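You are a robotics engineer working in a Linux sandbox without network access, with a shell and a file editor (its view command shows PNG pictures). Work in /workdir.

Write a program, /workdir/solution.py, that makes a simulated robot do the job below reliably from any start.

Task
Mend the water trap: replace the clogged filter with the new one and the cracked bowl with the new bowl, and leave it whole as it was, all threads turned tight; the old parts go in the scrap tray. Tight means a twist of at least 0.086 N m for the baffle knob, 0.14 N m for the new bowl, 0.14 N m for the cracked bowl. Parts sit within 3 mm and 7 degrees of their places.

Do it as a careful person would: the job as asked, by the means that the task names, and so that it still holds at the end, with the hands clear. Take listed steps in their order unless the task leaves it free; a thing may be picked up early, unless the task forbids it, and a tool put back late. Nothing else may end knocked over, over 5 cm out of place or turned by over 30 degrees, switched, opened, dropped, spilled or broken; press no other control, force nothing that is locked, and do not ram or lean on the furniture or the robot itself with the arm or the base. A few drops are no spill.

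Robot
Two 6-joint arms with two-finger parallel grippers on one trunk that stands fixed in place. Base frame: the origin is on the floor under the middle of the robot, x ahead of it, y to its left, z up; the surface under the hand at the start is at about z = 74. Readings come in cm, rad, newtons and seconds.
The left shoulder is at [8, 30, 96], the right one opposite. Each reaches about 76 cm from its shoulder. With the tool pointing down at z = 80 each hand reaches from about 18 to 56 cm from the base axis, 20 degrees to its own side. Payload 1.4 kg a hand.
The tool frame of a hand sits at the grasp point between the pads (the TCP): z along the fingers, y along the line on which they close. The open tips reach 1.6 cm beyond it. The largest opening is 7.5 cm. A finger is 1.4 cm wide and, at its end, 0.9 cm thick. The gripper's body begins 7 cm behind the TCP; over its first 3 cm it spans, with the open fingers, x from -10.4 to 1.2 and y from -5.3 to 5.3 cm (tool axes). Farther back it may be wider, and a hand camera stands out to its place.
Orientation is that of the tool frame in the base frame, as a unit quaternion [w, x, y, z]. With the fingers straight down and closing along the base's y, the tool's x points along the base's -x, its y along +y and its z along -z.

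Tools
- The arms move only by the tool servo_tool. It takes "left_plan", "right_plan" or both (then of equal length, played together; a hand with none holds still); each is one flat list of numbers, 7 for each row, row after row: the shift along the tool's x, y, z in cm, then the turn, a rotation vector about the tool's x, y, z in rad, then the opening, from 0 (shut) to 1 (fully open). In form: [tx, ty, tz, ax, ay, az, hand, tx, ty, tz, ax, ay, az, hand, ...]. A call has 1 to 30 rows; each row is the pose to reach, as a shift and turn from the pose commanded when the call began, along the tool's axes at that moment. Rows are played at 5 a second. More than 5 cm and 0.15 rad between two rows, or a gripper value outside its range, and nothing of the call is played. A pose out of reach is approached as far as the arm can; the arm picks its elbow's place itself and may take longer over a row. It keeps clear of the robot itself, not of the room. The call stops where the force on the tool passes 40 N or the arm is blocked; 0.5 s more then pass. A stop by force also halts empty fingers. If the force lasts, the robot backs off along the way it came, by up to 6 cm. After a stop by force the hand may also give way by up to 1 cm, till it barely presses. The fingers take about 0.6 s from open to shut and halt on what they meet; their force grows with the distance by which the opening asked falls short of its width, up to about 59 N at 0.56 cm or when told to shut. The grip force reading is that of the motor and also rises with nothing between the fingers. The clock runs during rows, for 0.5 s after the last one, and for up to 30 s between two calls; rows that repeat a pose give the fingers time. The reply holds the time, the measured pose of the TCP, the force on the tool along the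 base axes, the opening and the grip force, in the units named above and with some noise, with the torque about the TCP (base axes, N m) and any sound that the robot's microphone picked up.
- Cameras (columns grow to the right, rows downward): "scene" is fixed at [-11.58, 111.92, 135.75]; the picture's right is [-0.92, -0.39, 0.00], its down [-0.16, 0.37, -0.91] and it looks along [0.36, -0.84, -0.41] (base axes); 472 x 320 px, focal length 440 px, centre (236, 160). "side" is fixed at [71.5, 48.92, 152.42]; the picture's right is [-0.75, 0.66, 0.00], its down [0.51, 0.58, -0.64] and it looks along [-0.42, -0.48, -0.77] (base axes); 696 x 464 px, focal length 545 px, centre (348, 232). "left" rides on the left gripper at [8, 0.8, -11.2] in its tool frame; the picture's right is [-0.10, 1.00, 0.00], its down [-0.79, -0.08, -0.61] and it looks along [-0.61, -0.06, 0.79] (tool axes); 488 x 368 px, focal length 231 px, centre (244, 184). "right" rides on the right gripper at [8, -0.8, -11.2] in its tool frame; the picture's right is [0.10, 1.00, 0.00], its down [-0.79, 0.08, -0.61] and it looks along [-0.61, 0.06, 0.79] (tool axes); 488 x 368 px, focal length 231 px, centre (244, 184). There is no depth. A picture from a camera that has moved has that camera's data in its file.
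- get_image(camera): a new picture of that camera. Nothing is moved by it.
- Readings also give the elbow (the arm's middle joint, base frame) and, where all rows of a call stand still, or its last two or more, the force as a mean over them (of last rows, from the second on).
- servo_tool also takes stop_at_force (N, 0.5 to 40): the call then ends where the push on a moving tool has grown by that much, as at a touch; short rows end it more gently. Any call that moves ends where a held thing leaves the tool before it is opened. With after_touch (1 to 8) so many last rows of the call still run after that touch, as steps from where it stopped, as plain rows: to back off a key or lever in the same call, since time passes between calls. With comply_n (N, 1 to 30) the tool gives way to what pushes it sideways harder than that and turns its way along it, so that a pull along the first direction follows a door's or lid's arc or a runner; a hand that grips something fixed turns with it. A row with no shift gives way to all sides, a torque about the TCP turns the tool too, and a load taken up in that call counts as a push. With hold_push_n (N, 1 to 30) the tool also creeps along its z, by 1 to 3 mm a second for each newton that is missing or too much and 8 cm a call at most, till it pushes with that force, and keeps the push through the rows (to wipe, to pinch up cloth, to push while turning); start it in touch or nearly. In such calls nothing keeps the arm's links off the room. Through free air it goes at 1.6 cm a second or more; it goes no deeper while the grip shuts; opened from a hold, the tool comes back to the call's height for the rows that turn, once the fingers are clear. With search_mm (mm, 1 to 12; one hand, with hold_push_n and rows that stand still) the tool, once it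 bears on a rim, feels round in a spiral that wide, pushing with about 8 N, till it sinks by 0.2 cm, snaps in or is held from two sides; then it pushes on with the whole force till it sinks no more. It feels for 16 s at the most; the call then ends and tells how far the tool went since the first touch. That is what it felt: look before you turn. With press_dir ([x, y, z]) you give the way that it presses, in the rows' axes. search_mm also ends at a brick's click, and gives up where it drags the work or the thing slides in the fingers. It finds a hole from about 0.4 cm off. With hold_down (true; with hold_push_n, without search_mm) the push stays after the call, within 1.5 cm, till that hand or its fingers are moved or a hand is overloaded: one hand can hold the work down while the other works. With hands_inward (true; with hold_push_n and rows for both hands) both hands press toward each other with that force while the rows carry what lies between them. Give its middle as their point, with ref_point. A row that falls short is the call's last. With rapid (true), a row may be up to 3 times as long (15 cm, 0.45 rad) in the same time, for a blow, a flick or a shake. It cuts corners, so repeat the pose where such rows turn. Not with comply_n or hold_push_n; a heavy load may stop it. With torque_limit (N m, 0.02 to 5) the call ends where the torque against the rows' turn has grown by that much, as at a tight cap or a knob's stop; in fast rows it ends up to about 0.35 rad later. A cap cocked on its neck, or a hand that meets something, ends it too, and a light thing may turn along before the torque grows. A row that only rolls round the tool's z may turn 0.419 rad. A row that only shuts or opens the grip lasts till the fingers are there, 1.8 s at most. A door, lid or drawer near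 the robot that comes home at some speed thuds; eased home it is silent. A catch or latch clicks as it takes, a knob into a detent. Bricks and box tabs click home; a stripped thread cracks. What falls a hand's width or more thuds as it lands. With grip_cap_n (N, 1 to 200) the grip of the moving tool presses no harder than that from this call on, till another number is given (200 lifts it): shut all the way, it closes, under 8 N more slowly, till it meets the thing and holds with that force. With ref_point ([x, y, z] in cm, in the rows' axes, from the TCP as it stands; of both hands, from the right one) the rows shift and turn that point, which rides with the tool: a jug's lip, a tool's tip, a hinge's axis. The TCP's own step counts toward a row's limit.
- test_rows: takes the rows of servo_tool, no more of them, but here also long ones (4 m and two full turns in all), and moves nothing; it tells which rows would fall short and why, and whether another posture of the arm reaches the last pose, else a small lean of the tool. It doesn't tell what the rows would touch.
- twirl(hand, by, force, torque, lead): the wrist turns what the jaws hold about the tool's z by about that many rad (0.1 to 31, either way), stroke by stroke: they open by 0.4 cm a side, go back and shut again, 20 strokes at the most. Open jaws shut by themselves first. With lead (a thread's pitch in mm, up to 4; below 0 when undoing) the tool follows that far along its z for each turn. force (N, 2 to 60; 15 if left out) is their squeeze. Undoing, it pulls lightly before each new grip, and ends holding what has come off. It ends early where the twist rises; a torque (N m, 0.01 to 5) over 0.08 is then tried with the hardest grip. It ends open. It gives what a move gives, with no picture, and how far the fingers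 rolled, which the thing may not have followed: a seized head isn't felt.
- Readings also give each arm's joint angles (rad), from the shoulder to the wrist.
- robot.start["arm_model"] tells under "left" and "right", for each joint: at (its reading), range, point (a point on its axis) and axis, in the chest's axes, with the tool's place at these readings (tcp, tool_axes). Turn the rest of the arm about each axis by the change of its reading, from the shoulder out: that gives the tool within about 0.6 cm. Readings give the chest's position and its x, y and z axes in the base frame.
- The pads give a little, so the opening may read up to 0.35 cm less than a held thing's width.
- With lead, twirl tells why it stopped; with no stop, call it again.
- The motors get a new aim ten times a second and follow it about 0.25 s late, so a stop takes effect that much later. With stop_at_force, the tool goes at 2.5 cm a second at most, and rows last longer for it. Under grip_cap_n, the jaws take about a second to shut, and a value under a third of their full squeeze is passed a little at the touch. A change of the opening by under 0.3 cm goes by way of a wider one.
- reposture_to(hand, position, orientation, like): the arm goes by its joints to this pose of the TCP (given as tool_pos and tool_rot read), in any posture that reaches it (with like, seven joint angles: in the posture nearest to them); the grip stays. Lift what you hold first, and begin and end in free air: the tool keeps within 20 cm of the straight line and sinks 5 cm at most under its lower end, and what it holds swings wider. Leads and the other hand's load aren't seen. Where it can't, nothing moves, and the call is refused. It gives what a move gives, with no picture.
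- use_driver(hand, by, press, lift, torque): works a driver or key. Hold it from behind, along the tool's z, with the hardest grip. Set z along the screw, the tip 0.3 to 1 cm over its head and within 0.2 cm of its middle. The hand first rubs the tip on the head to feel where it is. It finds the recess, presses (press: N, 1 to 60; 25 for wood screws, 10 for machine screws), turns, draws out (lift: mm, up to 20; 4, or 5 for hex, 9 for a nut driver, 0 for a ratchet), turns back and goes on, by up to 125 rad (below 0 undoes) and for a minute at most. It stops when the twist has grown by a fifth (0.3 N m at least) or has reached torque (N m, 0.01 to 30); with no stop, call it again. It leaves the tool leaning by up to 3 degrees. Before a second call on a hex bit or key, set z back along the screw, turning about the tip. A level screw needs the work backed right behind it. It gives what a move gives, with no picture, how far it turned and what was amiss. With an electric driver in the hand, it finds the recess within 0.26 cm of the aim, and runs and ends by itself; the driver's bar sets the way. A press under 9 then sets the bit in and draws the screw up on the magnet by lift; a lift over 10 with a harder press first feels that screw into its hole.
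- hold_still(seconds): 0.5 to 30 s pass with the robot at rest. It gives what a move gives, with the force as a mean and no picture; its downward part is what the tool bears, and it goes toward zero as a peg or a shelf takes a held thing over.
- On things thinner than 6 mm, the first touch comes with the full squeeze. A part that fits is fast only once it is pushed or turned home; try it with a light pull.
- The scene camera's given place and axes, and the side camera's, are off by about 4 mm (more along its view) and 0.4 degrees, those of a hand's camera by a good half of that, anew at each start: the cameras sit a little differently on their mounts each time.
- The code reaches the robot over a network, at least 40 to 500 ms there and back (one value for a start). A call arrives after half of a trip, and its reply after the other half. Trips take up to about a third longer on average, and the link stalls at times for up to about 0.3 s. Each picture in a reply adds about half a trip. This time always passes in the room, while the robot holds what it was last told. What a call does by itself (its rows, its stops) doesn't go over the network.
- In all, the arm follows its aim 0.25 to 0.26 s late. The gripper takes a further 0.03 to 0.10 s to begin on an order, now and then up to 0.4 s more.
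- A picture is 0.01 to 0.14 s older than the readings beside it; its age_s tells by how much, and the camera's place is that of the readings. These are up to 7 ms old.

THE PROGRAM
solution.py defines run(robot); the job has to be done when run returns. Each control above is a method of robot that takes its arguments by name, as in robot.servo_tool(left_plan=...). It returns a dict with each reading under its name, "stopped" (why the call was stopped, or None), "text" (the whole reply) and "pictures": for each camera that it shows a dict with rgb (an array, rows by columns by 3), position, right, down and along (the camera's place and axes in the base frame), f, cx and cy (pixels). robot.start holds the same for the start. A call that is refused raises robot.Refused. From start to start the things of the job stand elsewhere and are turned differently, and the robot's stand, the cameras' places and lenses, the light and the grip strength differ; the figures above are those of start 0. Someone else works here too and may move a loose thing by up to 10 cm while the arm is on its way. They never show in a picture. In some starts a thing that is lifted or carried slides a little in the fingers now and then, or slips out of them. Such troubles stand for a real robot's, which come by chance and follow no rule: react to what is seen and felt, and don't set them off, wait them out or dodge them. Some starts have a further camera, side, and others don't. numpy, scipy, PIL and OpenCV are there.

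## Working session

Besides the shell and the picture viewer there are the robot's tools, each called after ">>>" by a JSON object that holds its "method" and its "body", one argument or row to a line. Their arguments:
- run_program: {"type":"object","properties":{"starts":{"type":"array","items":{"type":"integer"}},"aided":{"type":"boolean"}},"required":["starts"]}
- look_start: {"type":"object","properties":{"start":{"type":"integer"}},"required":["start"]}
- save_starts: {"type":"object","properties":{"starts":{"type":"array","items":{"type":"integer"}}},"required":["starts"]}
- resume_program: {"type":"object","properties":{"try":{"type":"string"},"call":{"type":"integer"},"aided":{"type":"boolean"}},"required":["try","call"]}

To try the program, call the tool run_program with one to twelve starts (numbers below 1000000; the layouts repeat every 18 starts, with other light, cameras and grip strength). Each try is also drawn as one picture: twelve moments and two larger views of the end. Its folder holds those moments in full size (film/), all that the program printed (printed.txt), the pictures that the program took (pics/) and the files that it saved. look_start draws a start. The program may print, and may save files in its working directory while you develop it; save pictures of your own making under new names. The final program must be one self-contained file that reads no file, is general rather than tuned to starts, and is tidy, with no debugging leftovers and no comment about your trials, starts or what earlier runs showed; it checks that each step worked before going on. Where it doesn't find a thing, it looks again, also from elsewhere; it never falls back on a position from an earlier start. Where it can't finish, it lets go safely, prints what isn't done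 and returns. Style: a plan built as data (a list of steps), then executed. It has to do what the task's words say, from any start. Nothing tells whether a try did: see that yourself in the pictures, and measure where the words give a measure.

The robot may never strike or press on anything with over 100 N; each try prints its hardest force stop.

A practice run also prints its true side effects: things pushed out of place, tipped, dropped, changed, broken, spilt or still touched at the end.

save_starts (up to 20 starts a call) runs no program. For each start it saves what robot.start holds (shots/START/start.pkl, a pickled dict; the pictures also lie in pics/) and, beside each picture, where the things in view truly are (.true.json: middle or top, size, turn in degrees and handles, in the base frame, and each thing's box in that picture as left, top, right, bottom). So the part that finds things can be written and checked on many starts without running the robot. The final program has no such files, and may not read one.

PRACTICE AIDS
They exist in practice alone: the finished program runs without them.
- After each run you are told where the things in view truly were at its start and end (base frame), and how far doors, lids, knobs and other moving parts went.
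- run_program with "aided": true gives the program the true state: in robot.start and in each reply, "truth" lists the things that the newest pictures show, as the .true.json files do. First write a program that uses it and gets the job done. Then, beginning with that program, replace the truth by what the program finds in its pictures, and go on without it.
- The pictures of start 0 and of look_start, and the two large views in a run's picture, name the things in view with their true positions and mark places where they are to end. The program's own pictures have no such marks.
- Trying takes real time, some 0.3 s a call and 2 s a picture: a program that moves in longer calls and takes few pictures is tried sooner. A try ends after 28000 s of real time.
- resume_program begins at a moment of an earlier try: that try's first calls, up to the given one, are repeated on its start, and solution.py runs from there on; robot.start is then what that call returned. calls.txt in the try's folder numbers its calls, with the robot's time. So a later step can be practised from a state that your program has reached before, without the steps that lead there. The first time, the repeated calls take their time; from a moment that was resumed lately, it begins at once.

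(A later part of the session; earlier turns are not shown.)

```bash
cd /workdir && cat src/10_base.py src/30_arm.py
```

```text
"""Mends the water trap: new filter and new bowl on, old ones into the scrap tray.

Lengths are in cm. The world frame lies at the middle of the repair board's top face, square with its
grid. The grid gives the true pose of each hand camera, which corrects the arms' readings as they go.
"""
import functools
import itertools
from dataclasses import dataclass

import cv2
import numpy as np
from scipy import ndimage as ndi
from scipy.linalg import block_diag
from scipy.optimize import least_squares
from scipy.spatial.transform import Rotation

EX, EY, EZ = np.eye(3)
DOWN = np.diag([-1.0, 1.0, -1.0])


class Trouble(Exception):
    """A step did not work; back tells how many steps before it have to be done again."""

    def __init__(self, words, back=0):
        super().__init__(words)
        self.back = back


# ---------------------------------------------------------------- geometry

def skew(a):
    return np.array([[0.0, -a[2], a[1]], [a[2], 0.0, -a[0]], [-a[1], a[0], 0.0]])


def turn(w):
    """Rotation matrix of a rotation vector."""
    return cv2.Rodrigues(np.asarray(w, float))[0]


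def turn_of(R):
    """Rotation vector of a rotation matrix."""
    return Rotation.from_matrix(R).as_rotvec()


def squared_up(M):
    u, _, vt = np.linalg.svd(np.asarray(M, float))
    return u @ vt


def unit(v):
    v = np.asarray(v, float)
    return v / np.maximum(np.linalg.norm(v, axis=-1, keepdims=True), 1e-12)


def norm(v):
    return float(np.linalg.norm(v))


def heading(angle):
    return np.array([np.cos(angle), np.sin(angle), 0.0])


def wrap(angle):
    return (angle + np.pi) % (2 * np.pi) - np.pi


def at_height(p, z):
    return np.array([p[0], p[1], z], float)


def angle_between(a, b):
    return float(np.arccos(np.clip(unit(a) @ unit(b), -1.0, 1.0)))


def swing(a, b):
    """The shortest rotation that takes direction a to direction b."""
    return turn(unit(np.cross(a, b)) * angle_between(a, b))


def transposed(M):
    return np.swapaxes(M, -1, -2)


@dataclass
class Pose:
    """A place and an orientation, or a batch of them."""
    p: np.ndarray
    R: np.ndarray

    def __matmul__(self, other):
        return Pose(self.p + (self.R @ other.p[..., None])[..., 0], self.R @ other.R)

    def __getitem__(self, k):
        return Pose(self.p[k], self.R[k])

    def inverse(self):
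        return Pose(-(transposed(self.R) @ self.p[..., None])[..., 0], transposed(self.R))

    def place(self, points):
        return (self.p if self.p.ndim == 1 else self.p[:, None]) + np.asarray(points, float) @ transposed(self.R)

    def local(self, points):
        return (np.asarray(points, float) - self.p) @ self.R

    def moved(self, shift):
        return Pose(self.p + shift, self.R)

    def nudged(self, d):
        """Shifted by d[:3] and turned about its own origin by d[3:], in the outer frame's axes."""
        return Pose(self.p + d[:3], turn(d[3:]) @ self.R)

    def gap_to(self, other):
        return np.concatenate([other.p - self.p, turn_of(other.R @ transposed(self.R))], -1)

    @property
    def axis(self):
        return self.R[..., 2]


def batch(poses):
    return Pose(np.array([pose.p for pose in poses]), np.array([pose.R for pose in poses]))


def turned(w):
    return Pose(np.zeros(3), turn(w))


def along(foot, axis=EZ):
    """A frame at foot with z along the axis and y level."""
    bearing = np.arctan2(axis[1], axis[0])
    return Pose(np.asarray(foot, float), turn(EZ * bearing) @ turn(EY * angle_between(axis, EZ)))


def hand_pose(p, yaw, lean=0.0):
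    """Fingers down at p with the camera looking towards yaw; a positive lean brings the camera over p."""
    return Pose(np.asarray(p, float), turn(EZ * yaw) @ turn(EY * lean) @ DOWN)


def yaw_of(tool):
    return np.arctan2(-tool.R[..., 0, 1], tool.R[..., 1, 1])


# ---------------------------------------------------------------- the arms

JOINTS = [0, 1, 3, 4, 5, 6]
STRAIGHT_ELBOW = 0.24
TRUNK_FRONT, TRUNK_TOP = 16.6, 95.0


class Chain:
    """Kinematics of one arm as its motors read it, in the base frame."""

    def __init__(self, start, name):
        model = start["arm_model"][name]
        chest = Pose(np.array(start["chest position"], float), np.array(start["chest axes"], float).T)
        self.zero = np.array(model["at"])[JOINTS]
        self.low, self.high = np.array(model["range"])[JOINTS].T
        self.low[2] = STRAIGHT_ELBOW
        self.points = chest.place(np.array(model["point"])[JOINTS])
        self.axes = unit(np.array(model["axis"])[JOINTS] @ chest.R.T)
        self.tool = chest @ Pose(np.array(model["tcp"], float), squared_up(np.array(model["tool_axes"]).T))

    def forward(self, q):
        """The tool's pose and the Jacobian."""
        R, t = np.broadcast_to(np.eye(3), q.shape[:-1] + (3, 3)), np.zeros(3)
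        axes, points = np.empty((2,) + q.shape + (3,))
        for j, K in enumerate(map(skew, self.axes)):
            angle = q[..., j, None, None] - self.zero[j]
            axes[..., j, :], points[..., j, :] = R @ self.axes[j], R @ self.points[j] + t
            R = R @ (np.eye(3) + np.sin(angle) * K + (1 - np.cos(angle)) * (K @ K))
            t = points[..., j, :] - R @ self.points[j]
        tool = Pose(R @ self.tool.p + t, R @ self.tool.R)
        return tool, transposed(np.concatenate([np.cross(axes, tool.p[..., None, :] - points), axes], -1))

    def inverse(self, goal, seed):
        """Joint angles for a pose, not a number where it is out of reach."""
        q = seed.copy()
        for _ in range(25):
            tool, J = self.forward(q)
            gap = tool.gap_to(goal)
            there = np.abs(gap * [1, 1, 1, 20, 20, 20]).max(-1, keepdims=True) < 2e-3
            if there.all():
                break
            step = np.linalg.solve(transposed(J) @ J + 1e-6 * np.eye(6), transposed(J) @ gap[..., None])[..., 0]
            q = q + step / np.maximum(1.0, np.abs(step).max(-1, keepdims=True) / 0.5)
            q[..., 2] = np.maximum(q[..., 2], STRAIGHT_ELBOW + 0.03)
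        return np.where(there, q, np.nan)

    def room(self, q):
        """How far the nearest joint is from its end, or the hand from the trunk (rad; 1 cm counts 0.04)."""
        tool = self.forward(q)[0]
        body, camera = tool.place(BODY_HULL), tool.place([CAMERA_MOUNT.p * [1, 0, 1]])[..., 0, :]
        trunk = np.maximum(body[..., 0] - TRUNK_FRONT, body[..., 2] - TRUNK_TOP).min(-1)
        shoulder = np.linalg.norm((camera - self.points[0])[..., :2], axis=-1) - 11.5
        shoulder = np.maximum(shoulder, camera[..., 2] - TRUNK_TOP - 10.0)
        platform = np.maximum(camera[..., 0] - TRUNK_FRONT - 2.5, camera[..., 2] - TRUNK_TOP + 2.0)
        ends = (np.minimum(q - self.low, self.high - q) * [1, 1, 0.4, 1, 1, 1]).min(-1)
        return np.nan_to_num(np.minimum(ends, 0.04 * np.min([trunk, shoulder, platform], 0)), nan=-9.0)


class Calibration:
    """Kalman filter that learns where the tool truly is for given motor readings.

    State: joint offsets, sag under gravity, play in the gears, the shoulder's pose, a turn of the
    tool frame, and an error that holds only near the present posture.
    """
    OFFSET, SAG, PLAY, SHOULDER, TOOL, LOCAL = (slice(0, 6), slice(6, 12), slice(12, 18), slice(18, 24),
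                                                slice(24, 27), slice(27, 33))
    LOCAL_SPREAD = np.array([0.09] * 3 + [0.0025] * 3)
    SPREAD = np.r_[0.02, 0.02, 0.02, 0.05, 0.05, 0.05, 0.0, 0.015, 0.02, 0.03, 0.0, 0.0, [0.0012] * 6,
                   2.0, 2.0, 0.5, 0.012, 0.015, 0.03, [0.004] * 3, LOCAL_SPREAD]

    def __init__(self, chain, board):
        self.chain, self.board = chain, np.array(board, float)
        self.x = np.zeros(33)
        self.x[self.PLAY] = [-0.0028, -0.0008, 0.0, -0.001, -0.0015, -0.0015]
        self.P = np.diag(self.SPREAD ** 2)

    def bend(self, q, way):
        """What the joints truly have beyond their readings, and the load that each bears."""
        tool, J = self.chain.forward(q)
        weight_at = (tool.R @ [-4.4, 0.0, -14.0])[..., None, :]
        load = (J[..., 2, :] + np.cross(transposed(J[..., 3:, :]), weight_at)[..., 2]) / 40
        return self.x[self.OFFSET] + self.x[self.SAG] * load + self.x[self.PLAY] * way, load

    def shoulder(self):
        centre = self.chain.points[0]
        d = self.x[self.SHOULDER]
        R = turn(d[3:])
        return Pose(centre + d[:3] - R @ centre - self.board, R)

    def predict(self, q, way):
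        """The tool's true pose in the world, and its derivative by the state."""
        bend, load = self.bend(q, way)
        tool, J = self.chain.forward(q + bend)
        frame = self.shoulder()
        J = np.vstack([frame.R @ J[:3], frame.R @ J[3:]])
        base = np.eye(6)
        base[:3, 3:] = -skew(frame.R @ (tool.p - self.chain.points[0]))
        tool = frame @ tool @ turned(self.x[self.TOOL])
        H = np.hstack([J, J * load, J * way, base, np.vstack([np.zeros((3, 3)), tool.R]), np.eye(6)])
        return tool.nudged(self.x[self.LOCAL]), H

    def solve(self, goal, seed, way):
        """Motor readings at which the tool truly has this pose."""
        plain = goal.nudged(-self.x[self.LOCAL]) @ turned(-self.x[self.TOOL])
        true = self.chain.inverse(self.shoulder().inverse() @ plain, seed + self.x[self.OFFSET])
        return true - self.bend(true - self.x[self.OFFSET], way)[0]

    def travel(self, change):
        """Lets the local error fade as the posture changes."""
        keep = np.ones(33)
        keep[self.LOCAL] = np.exp(-norm(change) / 0.6 - 0.01)
        self.x *= keep
        self.P = self.P * np.outer(keep, keep)
        self.P[self.LOCAL, self.LOCAL] += np.diag(self.LOCAL_SPREAD ** 2 * (1 - keep[self.LOCAL] ** 2))

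    def doubt(self, share):
        """Gives up a share of what was learnt."""
        self.P = self.P + share * np.diag(self.SPREAD ** 2)

    def spread(self, q, way):
        H = self.predict(q, way)[1]
        return H @ self.P @ H.T

    def learn(self, q, way, seen, covariance):
        prior = self.x.copy()
        for _ in range(3):
            tool, H = self.predict(q, way)
            gain = self.P @ H.T @ np.linalg.inv(H @ self.P @ H.T + covariance)
            self.x = prior + gain @ (tool.gap_to(seen) + H @ (self.x - prior))
        self.P = self.P - gain @ H @ self.P
        self.P = (self.P + self.P.T) / 2


def eased(length, speed):
    """The share of a way that lies behind after each row, starting and ending gently."""
    for count in itertools.count(2):
        k = np.arange(count)
        steps = np.minimum(np.minimum(0.6 * (k + 0.7), 0.45 * (k[::-1] + 0.4)), 0.2 * speed)
        if steps.sum() >= length:
            return np.cumsum(steps) / steps.sum()


class Arm:
    """One arm, moved to true poses in the world with the friction of its joints allowed for."""

    def __init__(self, robot, name, board):
        self.robot, self.name = robot, name
        self.side = 1 if name == "left" else -1
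        self.chain = Chain(robot.start, name)
        self.calibration = Calibration(self.chain, board)
        self.mount = nominal_mount(self.side)
        self.q = self.chain.zero.copy()
        self.way = np.zeros(6)
        self.read(robot.start)
        self.aim = self.q.copy()
        self.grip = 1.0
        self.stiff = np.zeros(6)
        self.unsure = np.zeros(6)
        self.anchored = False
        self.parked = False
        self.stopped = None
        self.mat_colours = []

    def read(self, reply):
        self.reply = reply
        q = np.array(reply[self.name + "_joint angles"], float)[JOINTS]
        tool, J = self.chain.forward(q)
        gap = np.array(reply[self.name + "_tool_pos"]) - tool.p
        q += J[:3].T @ np.linalg.solve(J[:3] @ J[:3].T + 100 * np.eye(3), gap)
        self.calibration.travel(q - self.q)
        self.q = q
        self.width = reply[self.name + "_width"]

    @property
    def pose(self):
        return self.calibration.predict(self.q, self.way)[0]

    @property
    def shoulder(self):
        return self.calibration.shoulder().place(self.chain.points[0])

    @property
    def yaw(self):
        return yaw_of(self.pose)

    def bearing(self, point):
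        """The direction from the shoulder to a point."""
        d = np.asarray(point) - self.shoulder
        return np.arctan2(d[..., 1], d[..., 0])

    def joints_for(self, goal):
        bearing = self.bearing(goal.place([[-4.4, 0.0, -18.0]])[..., 0, :])
        roll = wrap(yaw_of(goal) - bearing)
        seed = np.stack(np.broadcast_arrays(-self.side * bearing, 0.5, 1.5, 1.0, np.pi / 2, self.side * roll), -1)
        return self.calibration.solve(goal, seed, np.zeros(6))

    def room(self, goal):
        return self.chain.room(self.joints_for(goal))

    def line(self, goals, speed, start=None):
        """Joint angles row by row along straight lines through the goals."""
        q = self.q if start is None else start
        way, least = self.way, min(self.chain.room(q) - 0.01, 0.0)
        poses = [self.calibration.predict(q, way)[0]] + list(goals)
        gaps = [a.gap_to(b) for a, b in zip(poses, poses[1:])]
        ends = np.r_[0.0, np.cumsum([max(norm(g[:3]), 20 * norm(g[3:]), 1e-4) for g in gaps])]
        path = []
        for s in eased(ends[-1], speed) * ends[-1]:
            k = min(np.searchsorted(ends, s) - 1, len(gaps) - 1)
            goal = poses[k].nudged(gaps[k] * (s - ends[k]) / (ends[k + 1] - ends[k]))
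            near = self.calibration.solve(goal, q, way)
            if self.chain.room(near) < least:
                raise Trouble(f"the {self.name} arm does not reach {np.round(goal.p, 1)}")
            way = self.ways(near - q, way)
            q = self.calibration.solve(goal, near, way)
            path.append(q if np.isfinite(q).all() else near)
            q = path[-1]
        return path

    def arch(self, end, lift, speed=16.0):
        """Joint angles row by row, straight to the end's but with the arm raised on the way."""
        change = end - self.q
        s = eased(norm(change * [40, 40, 30, 20, 20, 20]) + 60 * lift, speed)
        bump = np.sin(np.pi / 2 * np.minimum(np.minimum(s, 1 - s) / 0.3, 1.0))
        slow = s - lift / (lift + 0.1) * np.sin(2 * np.pi * s) / (2 * np.pi)
        return self.q + slow[:, None] * change - lift * bump[:, None] * np.eye(6)[1]

    def friction(self, q):
        """The middle and half the width of the band of aims within which each joint sticks."""
        load = abs(self.calibration.bend(q, 0.0)[1][1]) - 0.95
        return (q + 1e-3 * np.array([0.0, -3.3, -3.5 - 8 * load, 0.7 + 7 * load, 0.0, 0.0]),
                1e-3 * np.array([6.0 - 6 * load, 24.6 + 22.5 * load, 16.0, 12.5, 15.5, 14.5]))

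    @staticmethod
    def ways(change, before):
        return np.clip(before + change / 0.002, -1, 1)

    def leads(self, path):
        """The aims that take the joints along a path: each is led by what its friction takes up."""
        q, (middle, slack) = self.q, self.friction(self.q)
        lead, aims = np.clip((self.aim - middle) / slack, -1, 1), []
        for row in path:
            lead, q = self.ways(row - q, lead), row
            middle, slack = self.friction(q)
            aims.append(middle + slack * lead)
        return aims

    def play(self, aims, opening=None, rest=1, **options):
        """Sends the motors' aims as rows. False where the call was stopped."""
        grip = self.grip if opening is None else float(np.clip(opening / FULL_OPENING, 0, 1))
        rows, last = [], self.aim
        for aim in aims:
            aim = np.clip(aim, self.chain.low + 0.03, self.chain.high - 0.015)
            gap = self.chain.forward(last)[0].gap_to(self.chain.forward(aim)[0])
            parts = int(max(norm(gap[:3]) / 4.5, norm(gap[3:]) / 0.142)) + 1
            rows += [last + (aim - last) * (k + 1) / parts for k in range(parts)]
            last = aim
        rows += [last] * rest
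        for first in range(0, len(rows), 30):
            origin, plan, start = self.chain.forward(self.aim)[0].inverse(), [], self.q
            for aim in rows[first:first + 30]:
                step = origin @ self.chain.forward(aim)[0]
                plan += [*step.p, *turn_of(step.R), grip]
            self.read(self.robot.servo_tool(**{self.name + "_plan": [float(v) for v in plan]}, **options))
            middle, slack = self.friction(self.q)
            pull = np.clip(1.5 * (aim - middle) / slack, -1, 1)
            self.way = np.where(np.abs(pull) == 1, pull, self.ways(self.q - start, self.way))
            self.aim, self.grip = aim, grip
            self.stopped = self.reply["stopped"]
            if self.stopped:
                self.settle()
                return False
            if "out of reach" in self.reply["text"]:
                self.aim, self.unsure = np.clip(aim, middle - slack, middle + slack), np.ones(6)
                return False
        return True

    def settle(self):
        """Makes the pose at which the arm rests after a stop the commanded one."""
        self.read(self.robot.hold_still(seconds=0.6))
        self.aim = self.q.copy()
        tool = self.chain.forward(self.q)[0]
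        x, y, z, w = Rotation.from_matrix(tool.R).as_quat().tolist()
        try:
            self.read(self.robot.reposture_to(hand=self.name, position=tool.p.tolist(), orientation=[w, x, y, z],
                                              like=self.reply[self.name + "_joint angles"]))
        except self.robot.Refused:
            self.unsure = np.ones(6)

    def go(self, *goals, speed=12.0, **options):
        """Moves to the goals one after the other, in straight lines."""
        path = []
        for goal in goals:
            path += self.line([goal], speed, path[-1] if path else None)
        return self.follow(path, **options)

    def follow(self, path, **options):
        start, aims = self.q, self.leads(path)
        if not self.play(aims, **options):
            return False
        middle, slack = self.friction(path[-1])
        gain = self.unsure * (np.abs(aims[-1] - middle) > 0.99 * slack) * (np.abs(self.q - start) > 0.02)
        self.aim = self.aim + gain * np.clip(self.q - path[-1], -0.02, 0.02)
        self.unsure = self.unsure / (1 + gain)
        return True

    def glide(self, goals, speed=13.0, **options):
        """Moves through the goals without halting."""
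        return self.play(self.leads(self.line(goals, speed)), **options)

    def relax(self, **options):
        """Takes the pull off all joints, so that friction holds them firmly."""
        return self.play([self.friction(self.q)[0]], **options)

    def trim(self, shift, point):
        """Shifts a point of the tool sideways by the wrist alone, which moves more finely than the arm."""
        tool, H = self.calibration.predict(self.q, self.way)
        J = H[:3, 3:5] + np.cross(H[3:, 3:5].T, tool.R @ point).T
        change = np.zeros(6)
        change[3:5] = np.linalg.solve(J[:2], shift[:2])
        middle, slack = self.friction(self.q + change)
        pull = middle + np.sign(change) * (np.abs(change) > 0.0012) * (slack + self.stiff)
        before = self.q
        self.play([pull, pull, pull, middle], rest=0)
        short = (before + change - self.q) * np.sign(change)
        self.stiff = np.clip(self.stiff + 0.6 * np.clip(short, -0.004, 0.004) * (np.abs(change) > 0.0012), -0.006, 0.008)

    def dip_way(self, point):
        """Where a point of the tool goes for each cm that the shoulder alone lowers it."""
        tool, H = self.calibration.predict(self.q, self.way)
        way = H[:3, 1] + np.cross(H[3:, 1], tool.R @ point)
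        return way / -way[2], -1 / way[2]

    def dip(self, depth, point):
        """Lowers the tool by the shoulder alone: along a known line, however the joint sticks and slips."""
        change = self.dip_way(point)[1] * depth
        middle, slack = self.friction(self.q)
        joint = np.eye(6)[1]
        count = int(abs(depth) / 0.15) + 2
        return self.play([middle + joint * (np.sign(change) * slack[1] + change * (k + 1) / count) for k in range(count)])

    def jaws(self, opening, rest=3, **options):
        return self.play([], opening, rest, **options)

    def look(self):
        """A picture from the hand's camera, placed in the world by the board's grid where that shows."""
        view = View(self.robot.get_image(camera=self.name)["pictures"][self.name])
        view.hide_gripper(self.mount, self.width)
        q = self.chain.inverse(view.told @ nominal_mount(self.side).inverse(), self.q)
        if np.abs(q - self.q).max() < 0.02:
            self.q = q
        view.fixed = self.fix(view)
        view.tool = self.pose
        view.pose = view.tool @ self.mount
        if view.fixed:
            blurred = cv2.medianBlur(view.rgb.astype(np.uint8), 7)
            self.mat_colours.append(np.median(view.pick(blurred, view.on_grid), 0))
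        KEEP(self, view)  # DEV
        return view

    def fix(self, view):
        grid, tool = Grid(view), self.pose
        spread = self.calibration.spread(self.q, self.way)
        doubt = np.degrees(np.sqrt(np.diag(spread)[3:]).max())
        searches = [(9.0, 1.5, (-1.2, -0.6, 0.0, 0.6, 1.2))] if doubt > 1.5 else [
            (0.75, 0.75, (-0.3, 0.0, 0.3)), (3.0, 1.0, (-0.5, 0.0, 0.5))]
        for search in searches:
            camera, power = grid.lock(tool @ self.mount, tool.p, *search)
            if power < 0.45:
                continue
            camera, covariance, count = grid.refine(camera, endless=not self.anchored)
            squares = np.round(((camera @ self.mount.inverse()).p - tool.p)[:2] / GRID_PITCH)
            if squares.any():
                camera, covariance, count = grid.refine(camera.moved(-np.r_[squares * GRID_PITCH, 0.0]), not self.anchored)
            if count < (300 if doubt > 1.5 else 60):
                continue
            seen = camera @ self.mount.inverse()
            carry = np.eye(6)
            carry[:3, 3:] = -skew(seen.p - camera.p)
            covariance = carry @ covariance @ carry.T * ((1 if self.anchored else 6) + (150 / count) ** 2)
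            covariance += np.diag([0.01] * 3 + [0.0005] * 3) ** 2
            gap = tool.gap_to(seen)
            surprise = gap @ np.linalg.solve(spread + covariance, gap)
            LOG('fix', self.name, 'pw %.2f n %d surprise %.0f' % (power, count, surprise), np.round(gap[:3], 2), np.round(np.degrees(gap[3:]), 2))  # DEV
            if surprise < count / 6 or count > 300 and search is searches[-1] and np.abs(gap[:2]).max() < 1.0:
                if surprise > 60:
                    self.calibration.doubt(min(surprise / 2000, 1.0))
                self.calibration.learn(self.q, self.way, seen, covariance)
                return True
        LOG('no fix', self.name, 'pw %.2f' % power)  # DEV
        return False
```

```bash
cd /workdir && cat src/35_shapes.py src/40_things.py
```

```text
# ---------------------------------------------------------------- shapes and their outlines

def outside(*gaps):
    """Signed distance from a box, given the distances from its faces along each axis."""
    return np.sqrt(sum(np.maximum(gap, 0.0) ** 2 for gap in gaps)) + np.minimum(functools.reduce(np.maximum, gaps), 0.0)


def box_distance(points, half):
    return outside(*(np.abs(points[..., k]) - reach for k, reach in enumerate(half)))


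def ring_distance(points, pose, rings):
    """Signed distance from a stack of discs, each as wide as the wider of the two rings that bound it."""
    y = pose.local(points)
    r, h = np.hypot(y[..., 0], y[..., 1]), y[..., 2]
    gap = outside(r - max(radius for _, radius in rings), np.maximum(rings[0][0] - h, h - rings[-1][0]))
    near = gap < 2.0
    if near.any():
        r, h = r[near], h[near]
        gap[near] = np.min([outside(r - max(r0, r1), np.maximum(h0 - h, h - h1))
                            for (h0, r0), (h1, r1) in zip(rings, rings[1:]) if h1 > h0], 0)
    return gap


def ring_points(rings, count=12):
    angles = np.arange(count) * 2 * np.pi / count
    return np.array([[r * np.cos(a), r * np.sin(a), h] for h, r in rings for a in angles])


@dataclass
class Outline:
    """Points on the edges that a thing shows; inward leads from each to the face with the given shade."""
    points: np.ndarray
    tangents: np.ndarray
    inward: np.ndarray
    shades: np.ndarray
    borders: np.ndarray

    def __getitem__(self, k):
        return Outline(*(column[k] for column in vars(self).values()))

    @staticmethod
    def joined(pieces):
        return Outline(*(np.concatenate([np.broadcast_to(piece[k], piece[0].shape[:1] + ((3,) if k < 3 else ()))
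                                         for piece in pieces]) for k in range(5)))


SIGHT_STEPS = np.array([0.2, 0.4, 0.7, 1.0, 1.4, 1.9, 2.5, 3.2, 4.0, 5.0, 6.2, 7.5, 9.0])


def sight_lines(points, eye):
    return points[:, None] + unit(eye - points)[:, None] * SIGHT_STEPS[:, None]


class Round:
    """A solid of revolution. Each corner of its profile is a height, a radius and the next face's shade."""

    def __init__(self, *profile):
        self.corners = np.array([corner[:2] for corner in profile], float)
        self.shades = [corner[2] for corner in profile[:-1]]
        self.ways = unit(np.diff(self.corners, axis=0))
        self.rings = [tuple(corner) for corner in self.corners[1:-1]]
        self.height, self.radius = self.corners.max(0)

    def outline(self, eye):
        """The edges seen from a point in the solid's own frame."""
        way = eye - EZ * self.height / 2
        seen = self.seen_from(round(angle_between(way, EZ) * 20) / 20, np.exp(round(np.log(norm(way)) * 8) / 8))
        R = turn(EZ * np.arctan2(eye[1], eye[0])).T
        return Outline(seen.points @ R, seen.tangents @ R, seen.inward @ R, seen.shades, seen.borders)

    @functools.lru_cache(maxsize=None)
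    def seen_from(self, slant, distance):
        eye = distance * np.array([np.sin(slant), 0.0, np.cos(slant)]) + EZ * self.height / 2
        pieces = []

        def spokes(angles):
            return np.stack([np.cos(angles), np.sin(angles), 0 * angles], -1)

        for k, (h, r) in enumerate(self.corners):
            count = int(max(r * 30, 14)) if r else 0
            angles = np.arange(count) * 2 * np.pi / max(count, 1)
            out = spokes(angles)
            points = out * r + EZ * h
            faces = [(j, sign) for j, sign in ((k - 1, -1), (k, 1)) if 0 <= j < len(self.ways) and self.shades[j]]
            shown = [(unit(eye - points) * (out * self.ways[j, 0] - EZ * self.ways[j, 1])).sum(1) for j, _ in faces]
            shades = [self.shades[j] for j, _ in faces]
            sharp = len(faces) == 2 and self.ways[k - 1] @ self.ways[k] < 0.5
            for n, (j, sign) in enumerate(faces):
                other = shown[1 - n] if len(faces) == 2 else np.full(count, -1.0)
                if "black" in shades and len(set(shades)) == 2:
                    keep, border = (other <= 0) | (shades[n] == "black"), np.ones(count, bool)
                else:
                    keep, border = (other <= 0) | sharp & (shown[n] > other), other < 0.1
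                keep &= (shown[n] > 0) & (len(faces) == 2 or k in (0, len(self.ways)) or self.shades[j] == "pale")
                inward = sign * (out * self.ways[j, 1] + EZ * self.ways[j, 0])
                pieces.append((points[keep], np.cross(EZ, out[keep]), inward[keep], self.shades[j], border[keep]))
        for start, end, way, shade in zip(self.corners, self.corners[1:], self.ways, self.shades):
            if way[0] > 0.05 and shade:
                count = int(norm(end - start) / 0.22) + 1
                h, r = (start + (end - start) * (np.arange(count)[:, None] + 0.5) / count).T
                cosine = (r + way[1] / way[0] * (eye[2] - h)) / max(eye[0], 1e-6)
                keep = np.abs(cosine) < 1
                for side in (1, -1):
                    out = spokes(side * np.arccos(cosine[keep]))
                    points = out * r[keep, None] + EZ * h[keep, None]
                    pieces.append((points, out * way[1] + EZ * way[0], way[1] * EZ - way[0] * out, shade, True))
        outline = Outline.joined(pieces)
        lines = sight_lines(outline.points, eye)
        if len(set(self.shades)) == 1:
            outline.borders = outline.borders & ~self.pierced(2 * outline.points[:, None] - lines, 0.15)
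        return outline[~self.pierced(lines, 0.04)]

    def pierced(self, lines, depth):
        """Which of these lines run through the solid by at least this much."""
        radii = np.interp(lines[..., 2], *np.array(self.rings).T, left=0.0, right=0.0)
        return (np.hypot(lines[..., 0], lines[..., 1]) < radii - depth).any(1)


class Box:
    """An open box, known by its silhouette."""

    def __init__(self, half, heights, shade):
        self.half, (self.foot, self.height), self.shade, self.radius = half, heights, shade, half.min()

    def outline(self, eye):
        pieces = []
        for axis, side in itertools.product((0, 1), (1, -1)):
            out, way = side * np.eye(3)[axis], np.eye(3)[1 - axis]
            length = self.half[1 - axis] - 0.8
            points = out * self.half[axis] + way * np.linspace(-length, length, int(4 * length))[:, None]
            height = self.height if eye @ out < self.half[axis] else self.foot
            pieces.append((points + EZ * height, way, -out, self.shade, True))
        return Outline.joined(pieces)


# ---------------------------------------------------------------- the things on the bench

@dataclass
class Kind:
    """How a part is gripped and where it belongs. Pinch counts from its foot, other heights from the board.

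    On the trap its foot has to slip over an edge at each of the entries, rests at loose, and is home at seat.
    It is put there with the lean, give or take the leeway. Lying on its side, its axis falls by slope, and a
    grip with the righting lean can stand it up.
    """
    width: float
    pinch: float
    rise: float
    entries: tuple
    loose: float
    seat: float
    pitch: float = 0.0
    tight: float = 0.0
    force: float = 0.0
    lean: float = 0.3
    leeway: float = 0.35
    slope: float = 0.0
    righting: float = 0.85


STUD_TOP = 7.5
BOWL = Kind(width=4.05, pinch=2.9, rise=6.0, entries=(8.0, 3.9), loose=3.4, seat=3.0,
            pitch=0.2, tight=0.14, force=22.0, lean=0.0, leeway=np.pi, slope=0.03)
KNOB = Kind(width=2.55, pinch=1.0, rise=4.0, entries=(STUD_TOP,), loose=7.2, seat=6.6,
            pitch=0.1, tight=0.086, force=35.0, righting=0.7)
FILTER = Kind(width=1.85, pinch=1.4, rise=4.5, entries=(STUD_TOP,), loose=4.2, seat=4.2)


def bowl_shape(wall, dome):
    return Round((0.0, 1.85, "black"), (0.0, 2.2, "black"), (1.0, 2.2, "black"), (1.12, 2.09, wall),
                 (5.2, 2.07, wall), (5.5, 1.97, dome), (5.8, 1.66, dome), (6.1, 1.1, dome),
                 (6.35, 0.36, "amber"), (7.15, 0.34, "amber"), (7.15, 0.0))


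def filter_shape(side, end):
    return Round((0.0, 0.33, end), (0.0, 0.95, side), (2.4, 0.95, end), (2.4, 0.33))


BOSS_HEIGHT, BOSS_RADIUS = 0.37, 0.68
KNOB_SHAPE = Round((0.0, 0.3, "blue"), (0.0, BOSS_RADIUS, "blue"), (BOSS_HEIGHT, BOSS_RADIUS, "blue"),
                   (BOSS_HEIGHT, 1.26, "blue"), (1.39, 1.28, "blue"), (1.39, 0.31))
HEAD = Round((3.0, 0.0, None), (3.0, 1.76, "pale"), (3.88, 1.76, "pale"), (3.88, 1.46, "black"), (3.88, 1.1, None),
             (4.2, 0.95, None), (4.2, 0.27, "amber"), (7.4, 0.28, "amber"), (STUD_TOP, 0.2, "amber"), (STUD_TOP, 0.0))
HEAD_RINGS = ((0.0, 4.0), (2.6, 4.0), (3.0, 2.8), (3.0, 1.8), (4.0, 1.8), (4.0, 1.0), (4.2, 1.0), (4.2, 0.3), (STUD_TOP, 0.3))
NEST_HALF = np.array([3.4, 3.4, 1.1])
TRAY_HALF = np.array([7.5, 5.5, 2.5])
TRAY_FLOOR = 0.4
LEAFLET_FOOT, LEAFLET_SLOPE = 18.0, 0.55
TABLE_SPAN = np.array([-32.0, 19.0])


@dataclass
class Part:
    """A thing on the bench, seen where a match has enough quality.

    Each of its marks catches the eye: a shade, its height and its radius (below 0 for a hole).
    """
    name: str
    shape: object
    enough: float
    marks: list = None
    kind: Kind = None
    pose: Pose = None
    last_place: np.ndarray = None
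    may_have_tumbled: bool = False

    def lose(self, place):
        self.pose, self.last_place = None, place

    @property
    def middle(self):
        return self.pose.place(EZ * self.shape.height / 2)

    @property
    def upright(self):
        return self.pose.axis[2] > 0.95

    @property
    def lying(self):
        return abs(self.pose.axis[2]) < 0.7


class Bench:
    """What is known of the things in the world, and how far points are from them."""

    def __init__(self):
        self.head = Part("trap head", HEAD, 0.35)
        self.tray = Part("scrap tray", Box(TRAY_HALF[:2] - 0.06, (0.2, 2.4), "red"), 0.42, [("red", 1.2, 5.0)])
        self.parts = {part.name: part for part in (
            Part("cracked bowl", bowl_shape("smoky", "amber"), 0.38, [("amber", 5.0, 2.0)], BOWL),
            Part("baffle knob", KNOB_SHAPE, 0.45, [("blue", 0.9, 1.3)], KNOB),
            Part("clogged filter", filter_shape("brown", "brown"), 0.42, [("brown", 1.2, 1.0)], FILTER),
            Part("new filter", filter_shape("pale", "white"), 0.55, [("white", 2.4, -0.4), ("white", 1.5, 0.9)], FILTER),
            Part("new bowl", bowl_shape("clear", "clear"), 0.38, [("amber", 6.7, 0.4), ("black", 0.5, 1.8)], BOWL))}

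    @property
    def trap(self):
        return self.head.pose.p

    def in_tray(self, point, margin=0.0):
        return self.tray.pose is not None and bool(np.all(np.abs(self.tray.pose.local(point)[:2]) < TRAY_HALF[:2] - margin))

    def on_trap(self, part, pose=None):
        pose = pose or part.pose
        return pose is not None and self.head.pose is not None and norm((pose.p - self.trap)[:2]) < 0.8 and pose.p[2] > 2.5

    def loose_things(self):
        """The things that someone may have moved."""
        parts = [part for part in self.parts.values() if part.pose is not None and not self.on_trap(part)]
        return [self.tray] + [part for part in parts if not self.in_tray(part.middle)]

    def level(self, point, part=None):
        """The height of what a thing at this place would stand on."""
        if part is self.parts["cracked bowl"] and self.head.pose is None:
            return BOWL.seat
        if self.in_tray(point) and part is not self.tray:
            return self.tray.pose.p[2] + TRAY_FLOOR
        return 0.0 if np.all(np.abs(point[:2]) < BOARD_HALF) else TABLE_Z

    def resting(self, part, pose):
        """The nearest pose in which a part stands or lies on what is under it."""
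        middle = pose.place(EZ * part.shape.height / 2)
        if part is self.tray:
            return Pose(at_height(middle, self.level(middle, part)), turn(EZ * np.arctan2(pose.R[1, 0], pose.R[0, 0])))
        if self.on_trap(part, pose):
            return along(middle - EZ * part.shape.height / 2)
        if abs(pose.axis[2]) > 0.7:
            axis, height = unit(pose.axis * EZ), part.shape.height / 2
        else:
            axis = unit(unit(at_height(pose.axis, 0.0)) - EZ * part.kind.slope)
            height = part.shape.radius - 2.6 * part.kind.slope
        return along(at_height(middle, self.level(middle, part) + height) - axis * part.shape.height / 2, axis)

    def floor_gap(self, points):
        """How high points are over the floor that lies under them or close beside."""
        floor = np.where(np.all(np.abs(points[..., :2]) < BOARD_HALF + 0.65, -1), 0.0, TABLE_Z)
        if self.tray.pose is not None:
            in_tray = np.all(np.abs(self.tray.pose.local(points)[..., :2]) < TRAY_HALF[:2], -1)
            floor = np.where(in_tray, self.tray.pose.p[2] + TRAY_FLOOR, floor)
        return points[..., 2] - floor

    def gap(self, points, without=None):
        gaps = [LEAFLET_FOOT + LEAFLET_SLOPE * points[..., 2] - points[..., 0]]
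        if self.head.pose is not None and without is not self.head:
            gaps.append(box_distance(points - self.trap, NEST_HALF))
            gaps.append(ring_distance(points, along(self.trap), HEAD_RINGS))
        if self.tray.pose is not None and without is not self.tray:
            y = self.tray.pose.local(points)
            gaps.append(outside(np.abs(box_distance(y, TRAY_HALF[:2]) + 0.2) - 0.2, y[..., 2] - TRAY_HALF[2]))
        gaps += [ring_distance(points, part.pose, part.shape.rings) for part in self.parts.values()
                 if part.pose is not None and part is not without]
        return np.min(gaps, 0)


# ---------------------------------------------------------------- grips

PINCH = np.array([-0.15, 0.0, 0.85])
SPINS = np.arange(24) * np.pi / 12
# Leans are against the part's axis; the larger ones serve for parts that lie or stand on their heads.
LEANS = np.array([0.0, 0.3, 0.55, 0.7, 0.85, -0.3, -0.55, -0.75, -0.88,
                  1.2, np.pi / 2, 1.87, 2.27, -1.27, -np.pi / 2, -1.95, -2.3])
# Slices through a finger from the tip back: z, how far it reaches along -x, and its thickness.
FINGER_SLICES = ((1.6, 0.7, 0.6), (1.25, 1.25, 0.7), (0.3, 2.4, 0.8), (-0.6, 4.4, 0.9), (-1.5, 6.2, 1.1),
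                 (-2.3, 6.6, 1.4), (-3.3, 7.4, 2.0), (-4.2, 8.6, 2.5), (-5.2, 10.2, 3.0))
FINGER_POINTS = np.array([[x, y, z] for z, back, thick in FINGER_SLICES for y in (0.0, thick / 2, thick)
                          for x in np.linspace(0.55, -back, int(back / 1.2) + 2)])
BODY_POINTS = np.array([*itertools.product(np.linspace(-10.8, 1.6, 7), np.linspace(-6.0, 6.0, 7), [-6.4]),
                        *itertools.product((-8.8, -7.3, -5.8), (-2.4, -0.8, 0.8, 2.4), [-4.2]),
                        *itertools.product((-11.0, -4.4, 2.0), (-6.5, 0.0, 6.5), (-10.5,)),
                        *itertools.product((-10.0, 1.0), (-4.0, 4.0), (-15.0, -20.0)),
                        *[[x, y, z] for x, z in ((5.8, -11.8), (10.0, -9.4), (11.5, -11.7)) for y in (-2.6, 0.0, 2.6)]])
SIGHT_RAYS = np.array([[u, v, 1.0] for u in (-0.9, -0.45, 0.0, 0.45, 0.9) for v in (-0.7, -0.45, -0.2)])


def hand_points(opening):
    finger = FINGER_POINTS + EY * opening / 2
    return np.vstack([finger, finger * [1, -1, 1], BODY_POINTS])


def reversed_at(pose, height):
    """The pose of a round part turned end for end about the point at this height on its axis."""
    return along(pose.place(EZ * 2 * height), -pose.axis)


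def grip(kind, spin, lean):
    """The tool in the frame of the part that it pinches."""
    R = hand_pose(np.zeros(3), spin, lean).R
    return Pose(EZ * kind.pinch - R @ PINCH, R)


def ease_of(arm, bench, tools, opening, rise, without=None, margin=0.3):
    """How well the hand can come down to each of these poses and go up again; -inf where it cannot."""
    merit = np.full(len(tools.p), -np.inf)
    k = np.nonzero((np.abs(tools.R[:, 2, 1]) < 0.15) & (tools.axis[:, 2] < -0.6))[0]
    k = k[bench.floor_gap(tools[k].place(hand_points(opening))).min(-1) > 0.08]
    if not len(k):
        return merit
    tools = tools[k]
    points = tools.place(hand_points(opening))
    gap = np.min([bench.gap(points + EZ * h, without).min(-1) for h in (0.0, rise / 2, rise)], 0)
    room = np.minimum(arm.room(tools), arm.room(tools.moved(EZ * rise)))
    camera = tools @ arm.mount
    rays = SIGHT_RAYS @ transposed(camera.R)
    ground = camera.p[:, None] + rays * camera.p[:, None, 2:] / np.maximum(-rays[..., 2:], 0.3)
    sight = (np.all(np.abs(ground[..., :2]) < BOARD_HALF - 1, -1) & (rays[..., 2] < -0.3)).mean(1)
    good = np.minimum(gap / 1.2, 1.0) + np.minimum(room / 0.2, 1.0) + np.minimum(2 * sight, 1.0)
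    merit[k] = np.where((gap > margin) & (room > margin / 10), good, -np.inf)
    return merit


def pinched(inside):
    """The pose of a round part in the hand, squared up by the pads and spun so that its y is the tool's."""
    axis = unit(inside.axis * [1, 0, 1])
    return Pose(inside.p, np.column_stack([np.cross(EY, axis), EY, axis]))


def grasps(arm, bench, part, pose, spare):
    """All grips on a part with this pose, the jaws wider than it by spare, and their merits by lean and spin."""
    opening, (most, margin) = part.kind.width + spare, (0.35, 0.3) if spare > 2.0 else (0.65, 0.1)
    tools = pose @ batch([grip(part.kind, spin, lean) for lean in LEANS for spin in SPINS])
    low = bench.floor_gap(tools.place(hand_points(opening))).min(-1)
    tools = tools.moved(EZ * np.clip(0.22 - low, 0.0, most if pose.axis[2] > -0.7 else 0.9)[:, None])
    return tools, ease_of(arm, bench, tools, opening, part.kind.rise, part, margin).reshape(len(LEANS), -1)


def placings(arm, bench, part, site, inside, held=False):
    """The best tool pose that brings a part with this pose in the hand to a site, and its merit.

    On the bench it may be set down a little tipped; once it is held, any way that gets it down will do.
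    """
    kind, tips = part.kind, np.zeros(1)
    if not bench.on_trap(part, site):
        tips = np.array([0.0, 0.25, -0.25] + [0.6, -0.6, 1.1, -1.1] * held)
    stands = site @ batch([Pose(np.zeros(3), turn(EZ * spin) @ turn(EY * tip)) for tip in tips for spin in SPINS])
    lowest = stands.place(ring_points(part.shape.rings, len(SPINS)))[..., 2].min(-1)
    tools = stands.moved(EZ * (lowest[0] - lowest)[:, None]) @ inside.inverse()
    drop = np.clip(0.13 - bench.floor_gap(tools.place(hand_points(kind.width + 1.6))).min(-1), 0.0, 1.5 if held else 0.1)
    tools = tools.moved(EZ * drop[:, None])
    merit = ease_of(arm, bench, tools, kind.width + 1.6, kind.rise, part, 0.1 if held else 0.3)
    merit -= 40 * np.repeat(tips, len(SPINS)) ** 2 + 3 * drop + 0.1 * np.abs(wrap(yaw_of(tools) - arm.yaw))
    return tools[merit.argmax()], merit.max()
```

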